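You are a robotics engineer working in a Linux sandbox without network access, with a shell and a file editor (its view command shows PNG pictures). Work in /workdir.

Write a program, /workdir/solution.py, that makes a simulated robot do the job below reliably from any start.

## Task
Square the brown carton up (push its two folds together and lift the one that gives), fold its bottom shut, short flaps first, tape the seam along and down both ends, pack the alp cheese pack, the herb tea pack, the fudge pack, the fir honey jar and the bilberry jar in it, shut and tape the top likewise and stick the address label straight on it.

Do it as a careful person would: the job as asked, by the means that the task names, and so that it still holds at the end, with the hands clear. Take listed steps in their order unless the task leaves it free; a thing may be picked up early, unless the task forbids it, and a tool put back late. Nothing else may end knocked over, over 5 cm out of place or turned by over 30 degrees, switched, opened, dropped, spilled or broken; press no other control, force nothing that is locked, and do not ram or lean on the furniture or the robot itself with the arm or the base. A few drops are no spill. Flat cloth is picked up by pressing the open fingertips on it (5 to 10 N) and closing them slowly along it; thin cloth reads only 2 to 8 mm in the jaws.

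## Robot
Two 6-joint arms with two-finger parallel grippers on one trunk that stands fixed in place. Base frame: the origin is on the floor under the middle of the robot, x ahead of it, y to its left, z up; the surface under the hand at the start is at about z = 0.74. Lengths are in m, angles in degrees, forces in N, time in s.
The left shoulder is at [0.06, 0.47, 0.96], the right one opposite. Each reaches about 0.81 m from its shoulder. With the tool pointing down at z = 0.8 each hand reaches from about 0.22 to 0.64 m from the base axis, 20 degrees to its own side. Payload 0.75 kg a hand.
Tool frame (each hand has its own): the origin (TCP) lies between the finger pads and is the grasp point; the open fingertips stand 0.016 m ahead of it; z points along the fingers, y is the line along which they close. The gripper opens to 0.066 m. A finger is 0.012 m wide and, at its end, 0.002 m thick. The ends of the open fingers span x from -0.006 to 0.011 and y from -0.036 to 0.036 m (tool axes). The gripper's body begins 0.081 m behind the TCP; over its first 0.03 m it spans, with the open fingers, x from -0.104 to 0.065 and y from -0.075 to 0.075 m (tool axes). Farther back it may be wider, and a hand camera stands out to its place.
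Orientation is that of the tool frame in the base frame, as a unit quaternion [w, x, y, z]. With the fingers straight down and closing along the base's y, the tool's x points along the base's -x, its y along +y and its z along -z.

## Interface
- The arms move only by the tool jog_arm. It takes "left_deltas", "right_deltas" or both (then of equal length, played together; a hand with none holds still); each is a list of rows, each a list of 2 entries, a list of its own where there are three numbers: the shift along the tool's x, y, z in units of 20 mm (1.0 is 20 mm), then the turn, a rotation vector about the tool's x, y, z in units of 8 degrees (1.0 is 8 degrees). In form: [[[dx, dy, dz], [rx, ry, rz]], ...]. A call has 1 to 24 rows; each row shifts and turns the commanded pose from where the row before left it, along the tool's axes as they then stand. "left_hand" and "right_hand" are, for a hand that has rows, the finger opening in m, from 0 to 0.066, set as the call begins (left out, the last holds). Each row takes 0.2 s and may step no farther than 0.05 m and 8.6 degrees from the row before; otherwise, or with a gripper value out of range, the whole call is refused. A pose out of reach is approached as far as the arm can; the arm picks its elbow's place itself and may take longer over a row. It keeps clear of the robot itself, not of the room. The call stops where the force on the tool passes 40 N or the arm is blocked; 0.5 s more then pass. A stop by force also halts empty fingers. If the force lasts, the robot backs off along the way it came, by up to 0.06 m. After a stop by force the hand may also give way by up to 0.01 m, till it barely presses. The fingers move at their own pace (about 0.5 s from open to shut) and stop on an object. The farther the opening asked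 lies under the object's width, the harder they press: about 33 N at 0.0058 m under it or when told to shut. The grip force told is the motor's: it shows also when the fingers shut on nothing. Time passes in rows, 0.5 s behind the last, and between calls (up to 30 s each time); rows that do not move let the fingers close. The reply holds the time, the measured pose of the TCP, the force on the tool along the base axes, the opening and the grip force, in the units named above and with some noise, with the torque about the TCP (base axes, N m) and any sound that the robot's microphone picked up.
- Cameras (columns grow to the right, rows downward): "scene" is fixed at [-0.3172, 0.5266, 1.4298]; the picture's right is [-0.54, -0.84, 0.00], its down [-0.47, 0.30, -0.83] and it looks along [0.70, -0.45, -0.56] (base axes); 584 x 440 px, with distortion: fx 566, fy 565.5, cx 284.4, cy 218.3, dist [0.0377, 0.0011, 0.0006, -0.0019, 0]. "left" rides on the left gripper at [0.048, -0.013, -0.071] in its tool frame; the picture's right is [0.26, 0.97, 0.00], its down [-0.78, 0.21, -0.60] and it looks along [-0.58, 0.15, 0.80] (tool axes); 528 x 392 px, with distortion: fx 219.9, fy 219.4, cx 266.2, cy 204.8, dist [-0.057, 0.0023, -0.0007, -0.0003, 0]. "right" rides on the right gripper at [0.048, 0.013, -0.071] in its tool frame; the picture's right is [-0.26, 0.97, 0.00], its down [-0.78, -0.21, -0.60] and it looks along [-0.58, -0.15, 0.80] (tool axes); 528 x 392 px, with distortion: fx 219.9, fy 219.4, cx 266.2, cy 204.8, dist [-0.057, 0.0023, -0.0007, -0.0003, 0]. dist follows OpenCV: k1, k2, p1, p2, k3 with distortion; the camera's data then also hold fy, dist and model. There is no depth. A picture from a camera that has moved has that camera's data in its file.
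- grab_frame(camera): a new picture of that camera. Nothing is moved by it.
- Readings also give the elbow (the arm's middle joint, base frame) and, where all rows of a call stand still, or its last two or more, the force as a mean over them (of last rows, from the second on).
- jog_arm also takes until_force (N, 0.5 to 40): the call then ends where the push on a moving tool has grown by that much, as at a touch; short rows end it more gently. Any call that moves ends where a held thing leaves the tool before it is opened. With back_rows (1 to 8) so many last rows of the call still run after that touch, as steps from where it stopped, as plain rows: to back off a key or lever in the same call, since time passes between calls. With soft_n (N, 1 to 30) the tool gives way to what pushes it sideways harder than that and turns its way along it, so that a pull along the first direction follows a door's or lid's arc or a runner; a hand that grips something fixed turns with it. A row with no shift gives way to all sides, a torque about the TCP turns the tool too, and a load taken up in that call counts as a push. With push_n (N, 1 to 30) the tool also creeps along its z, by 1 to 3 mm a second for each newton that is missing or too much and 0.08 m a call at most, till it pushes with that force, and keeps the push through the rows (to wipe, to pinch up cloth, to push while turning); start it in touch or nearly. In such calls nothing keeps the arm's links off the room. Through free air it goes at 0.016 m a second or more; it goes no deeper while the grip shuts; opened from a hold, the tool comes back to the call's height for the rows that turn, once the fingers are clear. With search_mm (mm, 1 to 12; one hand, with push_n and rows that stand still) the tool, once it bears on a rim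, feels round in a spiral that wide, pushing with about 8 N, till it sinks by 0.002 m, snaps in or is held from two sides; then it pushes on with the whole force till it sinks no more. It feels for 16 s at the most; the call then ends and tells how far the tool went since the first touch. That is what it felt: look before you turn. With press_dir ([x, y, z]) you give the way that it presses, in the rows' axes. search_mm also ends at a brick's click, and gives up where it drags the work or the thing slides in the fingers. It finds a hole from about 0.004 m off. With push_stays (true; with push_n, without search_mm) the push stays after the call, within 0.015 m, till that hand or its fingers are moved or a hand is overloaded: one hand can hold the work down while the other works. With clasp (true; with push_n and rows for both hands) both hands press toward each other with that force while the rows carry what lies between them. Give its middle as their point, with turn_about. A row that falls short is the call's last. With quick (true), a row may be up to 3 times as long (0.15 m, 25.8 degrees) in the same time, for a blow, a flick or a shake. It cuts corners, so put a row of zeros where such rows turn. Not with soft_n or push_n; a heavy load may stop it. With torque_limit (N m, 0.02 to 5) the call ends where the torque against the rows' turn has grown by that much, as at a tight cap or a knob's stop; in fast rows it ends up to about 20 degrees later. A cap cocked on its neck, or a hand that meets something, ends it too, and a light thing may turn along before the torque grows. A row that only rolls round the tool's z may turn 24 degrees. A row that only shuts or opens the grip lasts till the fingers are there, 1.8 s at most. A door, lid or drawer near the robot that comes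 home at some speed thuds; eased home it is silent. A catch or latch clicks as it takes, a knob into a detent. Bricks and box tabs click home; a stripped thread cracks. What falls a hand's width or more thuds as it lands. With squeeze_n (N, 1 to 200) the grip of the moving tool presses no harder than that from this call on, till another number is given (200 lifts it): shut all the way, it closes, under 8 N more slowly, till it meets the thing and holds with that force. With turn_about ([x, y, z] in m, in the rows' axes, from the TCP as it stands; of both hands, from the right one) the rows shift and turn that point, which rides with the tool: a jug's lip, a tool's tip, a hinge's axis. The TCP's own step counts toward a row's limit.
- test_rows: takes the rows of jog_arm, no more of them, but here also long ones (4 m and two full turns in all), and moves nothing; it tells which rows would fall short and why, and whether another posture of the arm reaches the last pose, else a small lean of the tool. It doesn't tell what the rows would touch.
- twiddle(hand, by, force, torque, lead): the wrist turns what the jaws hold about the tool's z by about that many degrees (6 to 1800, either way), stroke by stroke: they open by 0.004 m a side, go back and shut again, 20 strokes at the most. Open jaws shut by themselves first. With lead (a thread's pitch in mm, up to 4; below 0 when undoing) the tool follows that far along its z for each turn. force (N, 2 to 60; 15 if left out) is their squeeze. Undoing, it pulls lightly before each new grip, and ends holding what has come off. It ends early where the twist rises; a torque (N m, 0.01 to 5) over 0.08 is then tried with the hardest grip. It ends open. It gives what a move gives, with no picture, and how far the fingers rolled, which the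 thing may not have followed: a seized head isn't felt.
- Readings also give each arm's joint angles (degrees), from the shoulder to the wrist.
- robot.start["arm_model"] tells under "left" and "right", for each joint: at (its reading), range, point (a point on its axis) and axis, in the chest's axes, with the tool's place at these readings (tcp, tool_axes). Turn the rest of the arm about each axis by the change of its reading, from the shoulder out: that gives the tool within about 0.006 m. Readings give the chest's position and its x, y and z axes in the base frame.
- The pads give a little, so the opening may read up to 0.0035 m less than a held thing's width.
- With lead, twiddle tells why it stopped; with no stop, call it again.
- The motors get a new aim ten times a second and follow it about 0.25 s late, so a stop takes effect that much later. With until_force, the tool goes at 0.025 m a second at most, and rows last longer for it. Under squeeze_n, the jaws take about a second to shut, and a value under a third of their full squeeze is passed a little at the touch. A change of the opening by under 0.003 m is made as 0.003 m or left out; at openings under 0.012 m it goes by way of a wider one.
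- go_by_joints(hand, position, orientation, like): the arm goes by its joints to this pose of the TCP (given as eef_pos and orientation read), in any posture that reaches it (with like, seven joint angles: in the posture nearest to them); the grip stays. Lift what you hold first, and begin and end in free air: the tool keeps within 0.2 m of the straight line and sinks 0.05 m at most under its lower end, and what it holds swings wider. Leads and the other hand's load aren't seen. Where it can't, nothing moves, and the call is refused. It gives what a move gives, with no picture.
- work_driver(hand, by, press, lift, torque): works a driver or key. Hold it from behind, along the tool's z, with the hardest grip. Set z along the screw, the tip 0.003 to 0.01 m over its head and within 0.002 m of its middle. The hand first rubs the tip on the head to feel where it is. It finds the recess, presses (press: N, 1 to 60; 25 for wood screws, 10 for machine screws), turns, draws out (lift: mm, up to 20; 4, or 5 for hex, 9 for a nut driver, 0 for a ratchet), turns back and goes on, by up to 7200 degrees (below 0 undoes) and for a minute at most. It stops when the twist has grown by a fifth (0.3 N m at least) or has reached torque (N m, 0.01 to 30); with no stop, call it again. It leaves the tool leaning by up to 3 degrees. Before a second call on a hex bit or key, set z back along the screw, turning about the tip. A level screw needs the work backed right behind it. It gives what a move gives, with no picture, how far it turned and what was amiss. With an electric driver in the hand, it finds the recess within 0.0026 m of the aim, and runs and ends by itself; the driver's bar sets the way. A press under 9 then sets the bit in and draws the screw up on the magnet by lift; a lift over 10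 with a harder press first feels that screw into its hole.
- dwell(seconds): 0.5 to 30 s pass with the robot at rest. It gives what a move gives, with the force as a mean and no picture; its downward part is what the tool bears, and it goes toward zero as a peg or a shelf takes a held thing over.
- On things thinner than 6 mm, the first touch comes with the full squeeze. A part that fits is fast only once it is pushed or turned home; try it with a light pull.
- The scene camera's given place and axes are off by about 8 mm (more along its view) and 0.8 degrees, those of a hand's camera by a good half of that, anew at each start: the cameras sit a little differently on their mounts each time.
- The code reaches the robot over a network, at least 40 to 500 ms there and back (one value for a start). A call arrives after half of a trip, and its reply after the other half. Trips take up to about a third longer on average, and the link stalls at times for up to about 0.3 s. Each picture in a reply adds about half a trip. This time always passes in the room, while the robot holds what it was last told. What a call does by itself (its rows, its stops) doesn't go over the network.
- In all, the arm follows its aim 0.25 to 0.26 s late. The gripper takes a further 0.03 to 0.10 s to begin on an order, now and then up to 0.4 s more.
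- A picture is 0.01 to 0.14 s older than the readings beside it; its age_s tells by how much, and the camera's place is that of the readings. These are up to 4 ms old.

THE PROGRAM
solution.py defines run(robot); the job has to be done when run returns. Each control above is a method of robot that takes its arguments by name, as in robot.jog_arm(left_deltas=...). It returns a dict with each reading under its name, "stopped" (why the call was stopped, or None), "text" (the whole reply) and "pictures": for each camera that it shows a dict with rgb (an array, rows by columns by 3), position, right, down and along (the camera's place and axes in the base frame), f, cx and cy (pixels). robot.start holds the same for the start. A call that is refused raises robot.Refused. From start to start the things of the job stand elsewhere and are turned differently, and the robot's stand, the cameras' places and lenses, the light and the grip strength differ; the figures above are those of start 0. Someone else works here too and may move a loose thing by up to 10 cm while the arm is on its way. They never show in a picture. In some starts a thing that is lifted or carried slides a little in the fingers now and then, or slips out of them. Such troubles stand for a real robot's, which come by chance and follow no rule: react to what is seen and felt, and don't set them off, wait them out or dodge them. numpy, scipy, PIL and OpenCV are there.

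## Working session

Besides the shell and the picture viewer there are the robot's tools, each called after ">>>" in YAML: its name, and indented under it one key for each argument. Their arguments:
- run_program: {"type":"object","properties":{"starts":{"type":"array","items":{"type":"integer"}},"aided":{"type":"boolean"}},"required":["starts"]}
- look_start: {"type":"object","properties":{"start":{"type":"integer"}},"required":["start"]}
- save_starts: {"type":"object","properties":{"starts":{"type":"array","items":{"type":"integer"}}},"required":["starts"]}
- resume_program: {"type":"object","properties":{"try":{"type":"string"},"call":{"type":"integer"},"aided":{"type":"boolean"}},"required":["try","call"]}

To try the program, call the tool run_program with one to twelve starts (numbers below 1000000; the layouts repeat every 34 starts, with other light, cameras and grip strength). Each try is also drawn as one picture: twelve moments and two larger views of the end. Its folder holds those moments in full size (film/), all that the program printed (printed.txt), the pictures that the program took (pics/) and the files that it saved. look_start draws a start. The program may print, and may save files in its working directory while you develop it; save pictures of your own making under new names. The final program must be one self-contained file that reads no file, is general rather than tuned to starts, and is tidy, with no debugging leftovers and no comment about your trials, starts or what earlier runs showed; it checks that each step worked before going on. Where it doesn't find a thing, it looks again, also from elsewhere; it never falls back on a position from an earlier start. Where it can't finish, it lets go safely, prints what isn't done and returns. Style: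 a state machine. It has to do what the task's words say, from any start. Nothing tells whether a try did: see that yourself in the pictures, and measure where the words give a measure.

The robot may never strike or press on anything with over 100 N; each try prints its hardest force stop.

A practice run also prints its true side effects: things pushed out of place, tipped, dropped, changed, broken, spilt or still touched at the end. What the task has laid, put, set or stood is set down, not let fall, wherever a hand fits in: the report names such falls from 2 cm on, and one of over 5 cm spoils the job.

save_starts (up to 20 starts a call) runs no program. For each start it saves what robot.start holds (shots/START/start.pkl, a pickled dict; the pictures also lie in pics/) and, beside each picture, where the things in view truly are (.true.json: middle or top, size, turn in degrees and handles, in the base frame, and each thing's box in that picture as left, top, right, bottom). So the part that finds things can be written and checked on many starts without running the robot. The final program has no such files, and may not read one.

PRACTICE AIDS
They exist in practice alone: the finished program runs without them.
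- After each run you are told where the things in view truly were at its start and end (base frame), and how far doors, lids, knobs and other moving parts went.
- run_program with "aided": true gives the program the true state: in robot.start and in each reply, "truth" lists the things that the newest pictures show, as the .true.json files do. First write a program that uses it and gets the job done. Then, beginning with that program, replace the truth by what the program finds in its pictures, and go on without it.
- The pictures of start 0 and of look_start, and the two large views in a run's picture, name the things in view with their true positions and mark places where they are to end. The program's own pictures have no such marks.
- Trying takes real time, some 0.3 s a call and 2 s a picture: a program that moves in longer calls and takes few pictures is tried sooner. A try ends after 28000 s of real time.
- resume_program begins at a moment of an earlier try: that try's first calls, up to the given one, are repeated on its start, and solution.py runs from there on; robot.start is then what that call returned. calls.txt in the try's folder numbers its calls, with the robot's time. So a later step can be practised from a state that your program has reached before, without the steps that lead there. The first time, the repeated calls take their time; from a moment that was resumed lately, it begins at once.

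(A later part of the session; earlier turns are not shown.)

View /workdir/tmp/m.png

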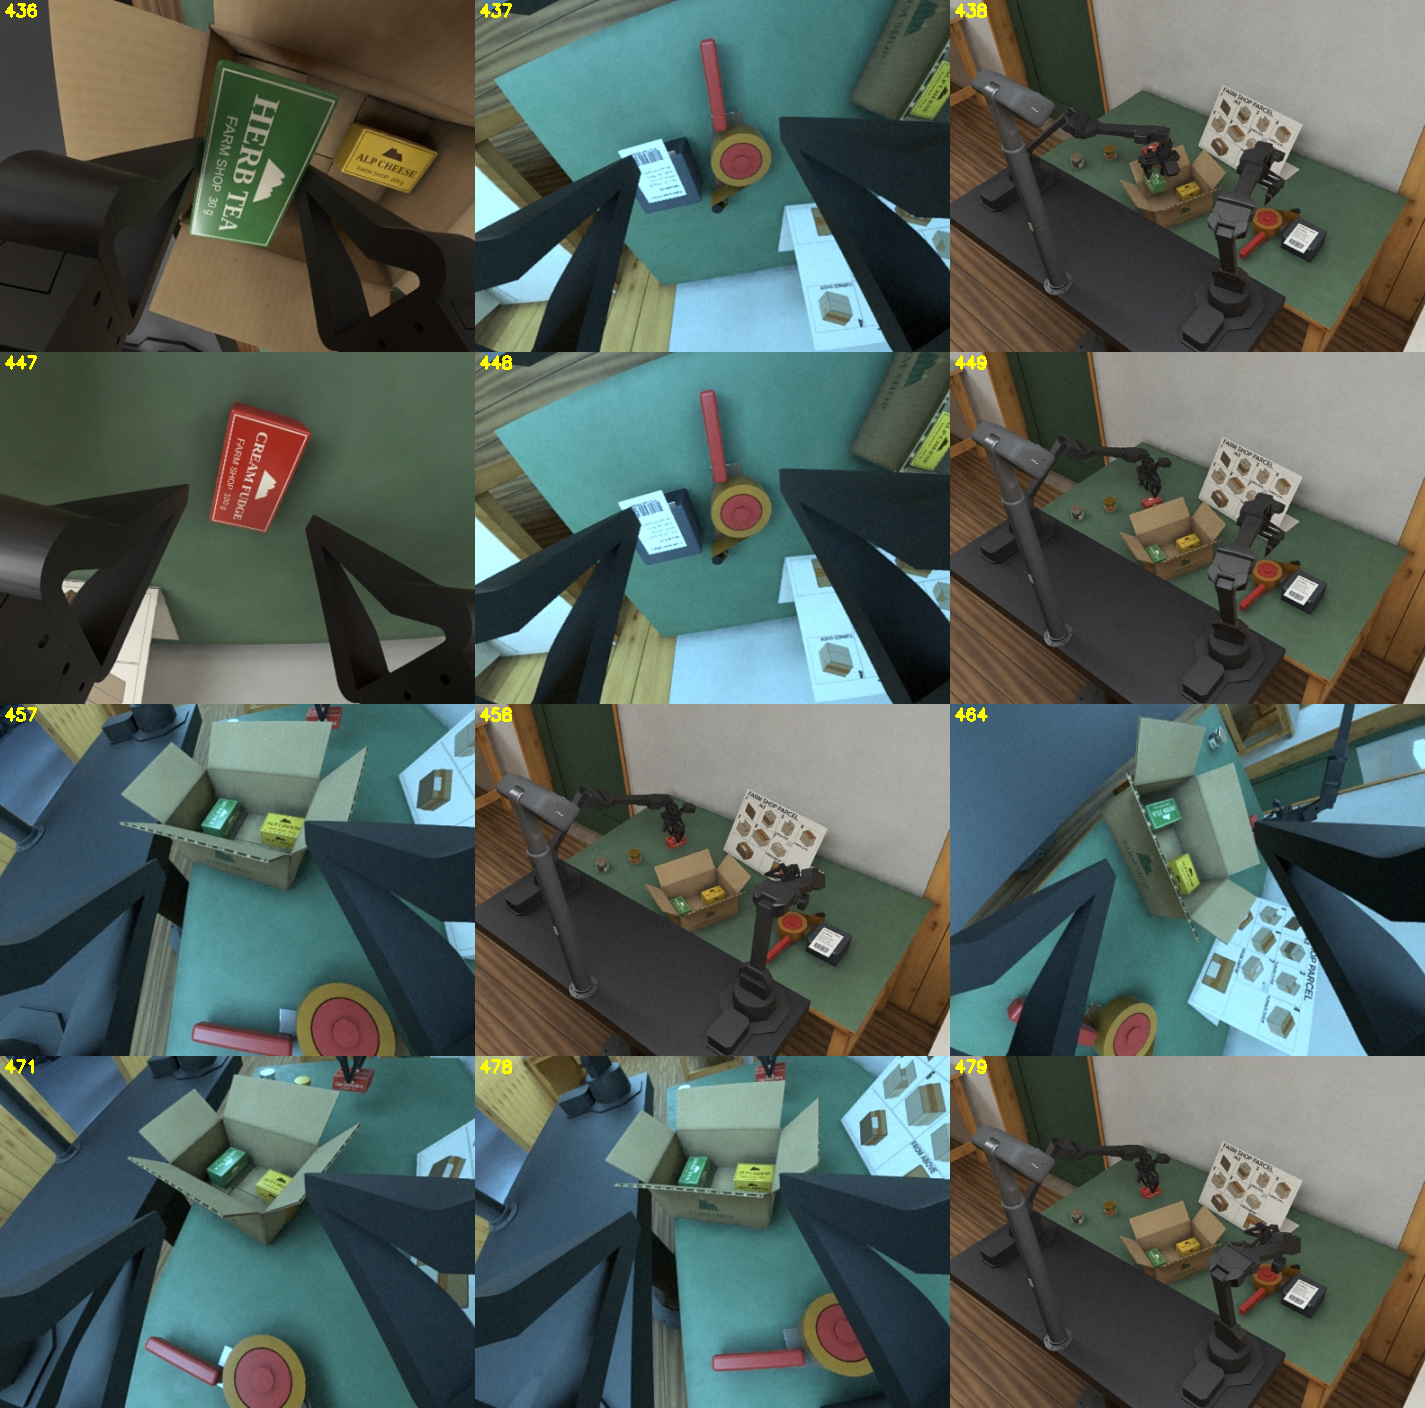

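```bash
cd /workdir; cat src/p7_pack.py src/p9_job.py
```

```text
# ---------------------------------------------------------------- turning over and packing

CLASP = 13
TURNING = vec(0.37, -0.03, 0.97)
FLOOR = -HINGES[0] + BOARD / 2
# Where the goods go: along and across the seam, their turn, and tilts of the hand that are easy there.
# They stand staggered, which leaves room for the fingers.
SLOTS = {"alp cheese pack": (-0.068, -0.026, 0, (-30, -18, 18, 30)), "herb tea pack": (0.07, -0.031, 90, (-24, -12, 0, 12)),
         "fudge pack": (0.008, 0.037, 90, (-18, -6, 6)), "fir honey jar": (-0.062, 0.044, 0, (-30, -18, 18)),
         "bilberry jar": (0.07, 0.05, 0, (-30, -12, 12))}
TILTS = range(-36, 37, 6)
RIGHTING = (-54, -45, -36, 36, 45, 54)      # the tilts from its axis at which a toppled jar can be taken and stood up
SPLAYED = -46               # where the top flaps rest once they are bent outward
PACKING = Carton(on_table(*TOP_PLACE) @ pose(SITTING * Z), upper=np.full(4, float(SPLAYED)))


def clasping(frame, arm, pitch, height, back, swing, roll):
    """The open hand with one of the carton's upright corners between its fingertips."""
    slant = (52 if arm.name == "left" else 45) + swing
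    outward, across = heading(-slant), heading(90 - slant)
    point = vec(END, -SIDE, height) + (back - OPEN / 2 * sin(2 * slant)) * outward + OPEN / 2 * cos(2 * slant) * across
    axes = spin(across, pitch) @ axes_from(-outward, -across) @ spin(Z, roll)
    return frame @ pose(axes=spin(Z, 90 + 90 * arm.mirror)) @ at_tip(point, axes)


def diagonal(frame):
    """The direction from the corner that the right hand clasps to that of the left."""
    return frame[:3, :3] @ unit(vec(END, -SIDE, 0))


def gripping(thing, turn, tilt, lean=0, twist=0):
    """The hand across a thing, in that thing's frame. It tilts along the thing, leans across it and twists off its sides.

    A leaning hand goes lower, as far as the table allows, for its higher finger to get a hold.
    """
    height = thing.high[2] / 2 if thing.toppled else thing.high[2] - 0.011
    height = max(height - 0.024 * abs(sin(lean)), 0.007 + OPEN / 2 * abs(sin(lean)))
    return pose(height * Z, spin(Z, turn + twist) @ spin(Y, tilt) @ spin(X, lean) @ DOWN) @ pose(-0.009 * Z)


def taking(thing, place, grasp):
    """The hand over a thing at a place on the table, and round it."""
    return [shifted(thing.frame_at(place) @ grasp, up * Z) for up in (0.06, 0)]


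def turns_of(thing):
    """The turns that leave a thing's outline as it is."""
    return range(0, 360, 15 if thing.is_jar else 180)


class Pack(Shut):
    """The steps from the taped bottom to the filled carton."""

    turned = None           # the carton as it is to stand once it is turned over
    packed = 0              # how many of the goods are in it
    taken = None            # the thing in the left hand
    grasp = None            # the hand's frame in that of the thing

    def lead_clasped(self, legs, height):
        """Clasps two corners of the carton, leads it along some legs and lets go.

        Each leg is a list of the carton's frames, each with the share of its full slope that a hand has there.
        """
        body, stages = self.body, [stage for leg in legs for stage in leg]

        def hand(arm, stage, pitch, *option, back=0.0):
            return clasping(stage[0], arm, pitch * stage[1], height, back, *option)

        def ranking(arm):
            return self.ranked(arm, lambda *option: [hand(arm, stages[0], *option, back=0.05)]
                               + [hand(arm, stage, *option) for stage in stages] + [hand(arm, stages[-1], *option, back=0.05)],
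                               itertools.product((35, 22, 48), (0, -8, 8), ROLLS),
                               self.blocks(carton=False), lambda pitch, swing, _: abs(pitch - 35) / 50 + abs(swing) / 20, gap=OPEN)

        def hands(leg, back=0.0):
            return {arm: [hand(arm, stage, *option, back=back) for stage in leg] for arm, option in chosen.items()}

        def squeeze(stage, force):
            return {arm: arm.mirror * force * diagonal(stage[0]) for arm in self.arms}

        chosen = self.choose_pair(*map(ranking, self.arms), (OPEN, OPEN), lambda left, right: abs(left[0] - right[0]) / 50)
        starts = {arm: way[0] for arm, way in hands(stages[:1], 0.02).items()}
        self.approach(starts, dict.fromkeys(starts, OPEN), {arm: -0.04 * start[:3, 2] for arm, start in starts.items()},
                      self.confirm_carton)
        body.move(hands(stages[:1]), rows=8, rest=2, push=squeeze(stages[0], CLASP))
        for leg in legs:
            slack = sum((arm.where - arm.target)[:3, 3] @ unit(arm.push) for arm in self.arms)
            say('slack', round(slack, 4), true_box())
            if slack > 0.014:
                raise Trouble("the carton is not between the hands")
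            body.move(hands(leg), step=0.015, turn=5, push=squeeze(leg[-1], CLASP))
        body.move(hands(stages[-1:], 0.005), rows=6, push=squeeze(stages[-1], 0))
        body.move(hands(stages[-1:], 0.05), step=0.015)

    def slide(self, goal):
        """Slides the standing carton to another frame."""
        start = self.carton.frame
        frames = between(shifted(start, 0.004 * Z), shifted(goal, 0.004 * Z), np.linspace(0, 1, 5))
        self.lead_clasped([[(start, -1)] + [(frame, -1) for frame in frames] + [(shifted(goal, -0.003 * Z), -1)]], 0.015)
        self.carton.frame = goal
        self.inspect(0.02, (1, 6, 1, 6))

    def draw(self, goal):
        """Draws the standing carton to another frame by one of its upright flaps."""
        start = self.carton.frame
        turned = pose(start[:3, 3] + 0.3 * (goal - start)[:3, 3], goal[:3, :3])
        self.carry_carton([start, *between(shifted(start, 0.002 * Z), shifted(turned, 0.002 * Z), np.linspace(0, 1, 6)), goal, goal])
        self.carton.frame = goal

    def bring_back(self):
        """After a mishap, brings the carton back if it has been pushed far, and names the state to go on with."""
        if self.attempt < 2:
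            self.inspect(0.03, 8)
            start, goal = self.carton.frame, self.work_place()
            if np.linalg.norm((start - goal)[:2, 3]) > 0.045 or abs(turn_between(start, goal)[2]) > 25:
                (self.draw if abs(self.carton.upper[1]) < 8 else self.slide)(goal)
        return self.task

    def place_for_taping(self):
        """Slides the carton back to its place, should it have got out of the tape gun's reach, or too close to something."""
        self.inspect(0.02, (1, 6, 1, 6), SHUT)
        frames = self.carton.frame, self.work_place()
        now, there = self.taping_costs(frames) + self.standing_costs(frames) + crowding(footprints(frames), gun_room(self.gun))
        say('place costs', round(now, 2), round(there, 2))
        if now > max(0.7, there + 0.3) and self.attempt < 3:
            self.slide(frames[1])

    def tidy_gun(self):
        """Brings the tape gun back to where it belongs if it lies too far off, and first makes room for it."""
        for _ in range(3):
            off = np.linalg.inv(self.gun_home.block.frame) @ self.gun.block.frame
            say('gun off', off[:2, 3], azimuth(off[:3, 0]))
            if np.linalg.norm(off[:2, 3]) < 0.04 and abs(azimuth(off[:3, 0])) < 26 and not self.gun.slipped:
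                return
            self.find_gun()
            start = self.carton.frame
            shifts = vec(*itertools.product(np.arange(-2, 7) / 100, np.arange(0, 13) / 100, [0]))
            frames = [shifted(start, shift) for shift in shifts]
            outlines, costs = footprints(frames), self.standing_costs(frames) + [effort(shift) for shift in shifts]
            gun, costs = min(((gun, costs + cost + crowding(outlines, gun_room(gun))) for gun, cost in self.homes()),
                             key=lambda home: home[1].min())
            if shifts[costs.argmin()].any():
                self.slide(frames[costs.argmin()])
            self.shift_gun(gun.place)
        raise Trouble("the tape gun does not stay where it is put")

    def turning_place(self):
        """A point on the table round which the carton can turn without meeting anything."""
        points = vec(*itertools.product(np.arange(35, 45) / 100, np.arange(-10, 9) / 100, [TABLE + 0.005]))
        clear = np.min([block.distance(points) for block in self.blocks(carton=False)], 0) - np.hypot(END, SIDE)
        return points[np.argmin(np.linalg.norm(points[:, :2] - (0.37, -0.02), axis=1) + 3 * np.maximum(0.025 - clear, 0)
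                                + 9 * np.maximum(self.edge + 0.08 - points[:, 0], 0)), :2]

    def turn_over(self):
        """Lifts the carton by two opposite corners and turns it about the line between them."""
        self.inspect(0.02, 2)
        start, end = self.carton.frame, vec(*self.turning_place(), TABLE + SITTING)
        middle, yaw = TURNING + (end - TURNING) * (0.6, 0.6, 0), 90 - azimuth(diagonal(start))
        rising = [(pose(start[:3, 3] + (middle - start[:3, 3]) * (k * k, k * k, k), spin(Z, yaw * k * k) @ start[:3, :3]), k / 2 - 1)
                  for k in np.linspace(0, 1, 5)]
        turning = [(pose(middle, spin(Y, angle) @ rising[-1][0][:3, :3]), -cos(angle) / 2) for angle in range(15, 181, 15)]
        axes = turning[-1][0][:3, :3]
        sinking = [(pose(end + (middle - end) * (k * k, k * k, k) - 0.002 * Z, axes), 1 - k / 2) for k in (0.7, 0.4, 0.1, 0)]
        self.turned = Carton(pose(end, axes @ spin(X, 180)), lower=np.full(4, 90.0))
        self.lead_clasped([rising[:2], rising[2:], turning, sinking], -0.02)
        self.carton = self.turned
        self.inspect(0.02)
        self.upright, self.turned = True, None

    def find_turned(self):
        """After a mishap, finds out which way up the carton stands, and names the state to go on with."""
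        centre = self.carton.frame[:2, 3]
        guesses = [("turn_over", Carton(on_table(*centre, yaw) @ pose(STANDING * Z), upper=np.full(4, 90.0))) for yaw in (90, 150)]
        guesses += [("align", self.turned)] if self.turned else []
        state, self.carton = self.likeliest(guesses)
        self.upright = state == "align"
        return state

    def align(self):
        """Brings the open carton to where it is to be packed and taped."""
        for _ in range(3):
            self.inspect(0.02)
            start, goal = self.carton.frame, self.work_place()
            if np.linalg.norm((start - goal)[:2, 3]) < 0.012 and abs(turn_between(start, goal)[2]) < 5:
                return
            self.draw(goal)
        raise Trouble("the carton does not stay where it is put")

    def splay(self):
        """Bends the top flaps outward, out of the hand's way."""
        if self.attempt:
            self.measure_flaps(0, 1, 2, 3)
        for first, flaps in (1, {self.left: 3, self.right: 1}), (0, {self.left: 0, self.right: 2}):
            angles = self.carton.upper[first::2]
            if max(angles) > -30:
                stages = [(angle, 0.068) for angle in np.linspace(max(angles) + 4, -88, 10)]
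                self.push_flaps({arm: (flap, stages) for arm, flap in flaps.items()}, 1, 10)
                self.carton.upper[first::2] = SPLAYED
        self.measure_flaps(0, 1, 2, 3)
        if max(self.carton.upper) > -30:
            raise Trouble("a flap still stands in the way")

    def slot(self, thing, turn=0, skew=0):
        """The frame in which a thing is let go in the carton. It may be skewed, to stand on one edge."""
        along, across, yaw, _ = SLOTS[thing.name]
        rest = pose((along, across, FLOOR + 0.02 + thing.high[1] * abs(sin(skew))), spin(Z, yaw + turn) @ spin(X, skew))
        return self.carton.frame @ rest @ pose(-0.02 * Z)

    def ways_in(self, thing, grasp):
        """The ranked ways to put a thing into its slot. The flaps give way, so they count as splayed farther."""
        def way(turn, skew):
            return [shifted(self.slot(thing, turn, skew) @ grasp, up * Z) for up in (0.125, 0.05, 0.004)]

        blocks = replace(self.carton, upper=self.carton.upper - 15).panel_blocks[:8]
        blocks += [Block.spanning(other.low, other.high, self.slot(other)) for other in self.goods[:self.packed]]
        return self.ranked(self.left, way, itertools.product(turns_of(thing), (0, -6, 6, -12, 12)), blocks,
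                           lambda _, skew: abs(skew) / 30, gap=2 * thing.high[1] + 0.008, touching=self.taken is thing)

    def taking_cost(self, thing, place):
        """How hard it will be to take a thing from a place, once the open carton stands ready."""
        blocks = self.blocks(thing, carton=False) + [Block(block.frame, block.half + 0.008) for block in PACKING.blocks]
        tilts = RIGHTING if thing.toppled else SLOTS[thing.name][3]
        ways = [taking(thing, place, gripping(thing, turn, tilt)) for turn in turns_of(thing) for tilt in tilts]
        return self.rate(self.left, ways, blocks, gap=OPEN, touching=self.taken is thing)[0].min()

    def sight_thing(self, thing, hand):
        """Measures a thing's place once more, from the posture in which it is about to be taken."""
        self.travel({self.left: hand}, {self.left: OPEN})
        seen = replace(thing)
        if seen.find(self.snap("left"), self.cells_round(thing, 0.02), self.hiders(thing), 0.95):
            thing.place[:2] += np.clip(seen.place - thing.place, -0.005, 0.005)[:2]

    def take(self, thing, slants, dislike):
        """Takes up a thing with the left hand, at the easiest of some slants. One taken askew gets time to turn in the jaws."""
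        body, left = self.body, self.left
        carton = replace(self.carton, upper=self.carton.upper - 15).blocks if self.carton else []
        grip = self.choose(left, lambda *grip: taking(thing, thing.place, gripping(thing, *grip)),
                           [(turn, *slant) for turn in turns_of(thing) for slant in slants], self.blocks(thing, carton=False) + carton,
                           lambda _, *slant: dislike(*slant), gap=OPEN, touching=False)
        say(thing.name, grip)
        self.grasp, askew = gripping(thing, *grip[:3]), any(grip[2:])
        if askew:
            self.sight_thing(thing, taking(thing, thing.place, gripping(thing, *grip))[0])
        above, goal = taking(thing, thing.place, gripping(thing, *grip))
        self.approach({left: goal}, {left: OPEN}, {left: 0.06 * Z}, lambda: self.confirm_thing(thing), 0.012)
        body.grip(left, 0, squeeze_n=thing.squeeze)
        body.stay(left, rows=3)
        self.hold_thing(thing)
        self.check_grip()
        if askew:
            body.move({left: shifted(goal, 0.016 * Z)}, step=0.002)
        body.move({left: shifted(above, 0.02 * Z)}, step=0.012)

    def put_aside(self):
        """Sets the thing in the left hand down on the table, at the nearest free place from which it is easy to take.

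        A toppled jar is stood up if it is held from the side of its lid. Otherwise it is laid so that it can be.
        """
        body, left, thing = self.body, self.left, self.taken
        thing.toppled = thing.toppled and -self.grasp[2, 2] < cos(max(RIGHTING) + 1)
        blocks = self.blocks()
        points = [vec(x, y, TABLE + 0.005) for x in np.arange(max(self.edge + 0.07, 0.28), 0.56, 0.025)
                  for y in np.arange(0.22, 0.53, 0.025)]
        clear = {tuple(point[:2]): room(point, blocks) for point in points}
        points = sorted(clear, key=lambda point: np.linalg.norm(point - left.tip[:2]) + 8 * max(0.11 - clear[point], 0))
        places = [(*point, yaw) for point in points[:40] if clear[point] > 0.06 for yaw in range(0, 360, 30)]
        place = self.choose(left, lambda *place: taking(thing, place, self.grasp), places, blocks,
                            lambda *place: 4 * self.taking_cost(thing, place) + points.index(place[:2]) / 60,
                            gap=OPEN, touching=True)
        above, goal = taking(thing, place, self.grasp)
        say('aside', thing.name, np.round(place, 2), self.taking_cost(thing, place))
        self.approach({left: shifted(goal, 0.003 * Z)}, {}, {left: 0.06 * Z}, self.check_grip, 0.008)
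        self.check_grip()
        body.grip(left, OPEN, squeeze_n=200)
        thing.place = vec(*place)
        self.loose.append(thing)
        self.hold_thing(None)
        body.move({left: above})

    def shift_thing(self, thing):
        if thing.toppled:
            self.take(thing, [(side * tilt, 0) for side in (-1, 1) for tilt in range(36, 136, 9)],
                      lambda tilt, _: 0 if tilt in RIGHTING else 1.5 + abs(abs(tilt) - 90) / 60)
        else:
            twists = [0] if thing.is_jar else [0, -12, 12]
            self.take(thing, list(itertools.product(range(-42, 43, 6), (0, -8, 8, -16, 16, -22, 22), twists)),
                      lambda tilt, lean, twist: abs(tilt) / 60 + (lean / 14) ** 2 + abs(twist) / 30)
        self.put_aside()

    def find_goods(self, thing):
        """Takes a close look at one of the goods. After a mishap a jar may lie on its side, and is then stood up."""
        for _ in range(5):
            if not (thing.is_jar and (thing.slipped or self.attempt) and self.lies_toppled(thing, self.left)):
                return self.find_thing(thing, self.left)
            self.shift_thing(thing)
        raise Trouble(f"the {thing.name} does not stay upright")

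    def gather(self):
        """While the table is still flat, moves the goods that would be hard to take once the open carton stands there."""
        def awkward(thing):
            return self.taking_cost(thing, thing.place) > 1.3

        if self.taken:
            self.put_aside()
        for thing in self.goods:
            if (thing.slipped or awkward(thing)) and self.attempt < 3:
                self.find_goods(thing)
                if awkward(thing):
                    self.shift_thing(thing)

    def pick(self):
        """Takes up the next of the goods at a tilt that also suits its slot. Failing that, it is moved to a better place."""
        thing = self.goods[self.packed]
        if self.taken:
            self.put_aside()
        self.find_goods(thing)
        costs = {}
        for tilt in TILTS:
            with suppress(Trouble):
                costs[tilt, 0] = self.ways_in(thing, gripping(thing, 0, tilt))[0][0]
        try:
            self.take(thing, costs, lambda tilt, _: costs[tilt, 0] + abs(tilt) / 100)
        except NoWay:
            self.shift_thing(thing)
            raise

    def hold_thing(self, thing):
        """Notes that the left hand holds a thing, or nothing any more."""
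        self.taken = thing
        if thing is None:
            return self.left.hold()
        reach = thing.high[0] - thing.high[1]
        self.left.hold(np.linalg.inv(self.grasp), vec(*[(x, 0, thing.high[2] / 2, 0.031) for x in (-reach, 0, reach)]),
                       1.5, 130 if thing.toppled else 40)
        self.loose.remove(thing)

    def holds_thing(self):
        """Whether the opening is the thing's width, or the height of a pack that has fallen on its side."""
        sizes = vec(2 * self.taken.high[1], self.taken.high[2])[:1 + self.taken.slipped]
        return np.abs(self.body.opening(self.left) + 0.001 - sizes).min() < 0.005

    def check_grip(self):
        if not self.holds_thing():
            raise Trouble(f"the {self.taken.name} is not in the hand")

    def lose_thing(self):
        """Notes that the thing has slipped out of the hand: into the carton, or else to be sought below it."""
        self.taken.place[:2], self.taken.slipped = self.left.tip[:2], True
        if self.upright and np.all(np.abs(within(self.carton.frame, self.left.tip)[:2]) < (END - 0.015, SIDE - 0.015)):
            self.packed += 1
        else:
            self.loose.append(self.taken)
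        self.hold_thing(None)

    def put(self):
        """Sets the held thing down in its slot. If it hangs low in the fingers it lands early, which later tries allow for."""
        body, left, thing = self.body, self.left, self.taken
        if thing is None:
            return self.after_packing()
        self.check_grip()
        self.inspect(flaps=3)
        self.travel({self.right: RESTING})
        goal = shifted(self.slot(thing, *self.ways_in(thing, self.grasp)[0][1]) @ self.grasp, 0.004 * Z)
        self.approach({left: shifted(goal, 0.062 * Z)}, {}, {left: 0.06 * Z}, self.confirm_carton)
        self.check_grip()
        body.trim(left)
        idle = body.force(left)[2]
        body.move({left: goal}, step=0.008, rest=2)
        say('lag', ((left.where - left.target)[:3, 3] * 1000).round(), body.force(left))
        if 1000 * (left.where - left.target)[2, 3] + body.force(left)[2] - idle > 17 + 15 * self.attempt:
            raise Trouble(f"the {thing.name} does not go down into its slot")
        self.check_grip()
        body.grip(left, 2 * thing.high[1] + 0.008, squeeze_n=200)
        self.hold_thing(None)
        self.packed += 1
        body.move({left: [shifted(goal, 0.11 * Z), left.drawn_in(shifted(goal, 0.15 * Z))]}, step=0.015)
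        say('put', thing.name, true_thing(self, thing))
        return self.after_packing()

    def after_packing(self):
        return "pick" if self.packed < len(self.goods) else "fold_short_flaps"


# ---------------------------------------------------------------- the state machine

# Each state is a method, which may name the state to go on with. Otherwise the next one in this table follows.
STATES = {
    "survey": "find the things on the table",
    "gather": "bring the goods within easy reach",
    "make_room": "make room for squaring",
    "square": "square the carton up",
    "true_up": "make its walls stay square",
    "stand_up": "stand it on end",
    "fold_short_flaps": "fold the short flaps",
    "fold_long_flaps": "fold the long flaps",
    "place_for_taping": "place the carton for taping",
    "fetch_gun": "take up the tape gun",
    "tape": "tape the seam",
    "return_gun": "put the tape gun back",
    "check_tape": "check the tape",
    "turn_over": "turn the carton over",
    "align": "place it for packing",
    "splay": "open its top",
    "pick": "take up the goods",
    "put": "pack the goods",
    "peel_label": "peel the label off",
    "stick_label": "stick the label on",
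    "press_label": "press the label down",
    "tidy_gun": "leave the tape gun where it belongs",
    "rest": "take the hands clear",
}
# After trouble a state is tried again, but after these the carton has to be sought first.
RECOVERIES = {"square": "make_room", "stand_up": "find_fallen", "turn_over": "find_turned",
              "fold_short_flaps": "bring_back", "fold_long_flaps": "bring_back"}
TRIES = 4
SLIPS = 20                  # so many things may slip out of the hands before that counts against the tries


class Job(Label):
    def __init__(self, robot):
        super().__init__(robot)
        self.state = self.task = "survey"
        self.failures, self.slips = Counter(), 0

    def step(self):
        """Runs one state. After trouble the hands withdraw, and the robot looks afresh and tries again."""
        order = [*STATES, "done"]
        stage = self.state, self.upright, self.packed
        self.task, self.attempt = self.state if self.state in STATES else self.task, self.failures[stage]
        try:
            self.state = getattr(self, self.state)() or order[order.index(self.state) + 1]
        except (Trouble, self.robot.Refused, ValueError) as trouble:         # the last: pictures that give nothing to fit
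            print(f"While trying to {STATES[self.task]}: {trouble}.")
            say('TROUBLE', [(f.name, f.lineno) for f in traceback.extract_tb(trouble.__traceback__)][1:4])
            slipped = self.withdraw()
            self.slips += slipped
            self.failures[stage] += not slipped or self.slips > SLIPS
            if self.failures[stage] >= TRIES:
                self.state = "give_up"
            else:
                self.state = getattr(trouble, "then", None) or RECOVERIES.get(self.state, self.state)

    def withdraw(self):
        """Lets go of all that the hands aren't meant to hold and backs them off. Tells whether a load has left them."""
        body, loads = self.body, sum(len(arm.load) for arm in self.arms)
        with suppress(Trouble, self.robot.Refused):
            body.move({arm: arm.where for arm in self.arms}, rows=2, rest=3, push=dict.fromkeys(self.arms, 0 * Z))
        if self.taken and not self.holds_thing():
            self.lose_thing()
        if self.held is not None and not self.holds_gun():
            self.lose_gun()
        for arm in self.arms:
            if not len(arm.load) and arm.gap <= 0.02 and body.opening(arm) > 0.0005:
                with suppress(Trouble, self.robot.Refused):
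                    body.grip(arm, min(body.opening(arm) + 0.015, OPEN))
        goals = {arm: self.way_out(arm) for arm in self.arms}
        for arms in self.arms, [self.left], [self.right]:
            with suppress(Trouble, self.robot.Refused):
                body.move({arm: goals[arm] for arm in arms}, step=0.012)
        return sum(len(arm.load) for arm in self.arms) < loads

    def way_out(self, arm):
        """A pose a little back and up for a hand that is close to something."""
        close = arm.clearance(arm.aim, self.blocks())[0] < 0.05
        poses = [shifted(arm.target, up * Z) @ pose(-back * Z) for back, up in ((0.04, 0.04), (0, 0.05), (0.04, 0))]
        return next((hand for hand in poses if close and arm.joints(hand)[1] > -2), arm.target)

    def rest(self):
        self.travel({arm: RESTING for arm in self.arms}, {arm: OPEN for arm in self.arms if not len(arm.load)})

    def give_up(self):
        """Puts down what the hands hold, takes them clear and tells what is left."""
        for needed, action in ((self.taken, self.put_aside),
                               (self.held is not None, self.lay_gun if self.gun.toppled else self.return_gun),
                               (self.pinch, self.return_label), (True, self.rest)):
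            if needed:
                with suppress(Trouble, self.robot.Refused):
                    action()
        end = "top" if self.upright else "bottom"
        print(f"Giving up at the carton's {end}, with {self.packed} of {len(self.goods)} goods packed. "
              f"Not done: {STATES[self.task]}, and all that follows it.")
        return "done"


def run(robot):
    job = Job(robot)
    while job.state != "done":
        job.step()
```

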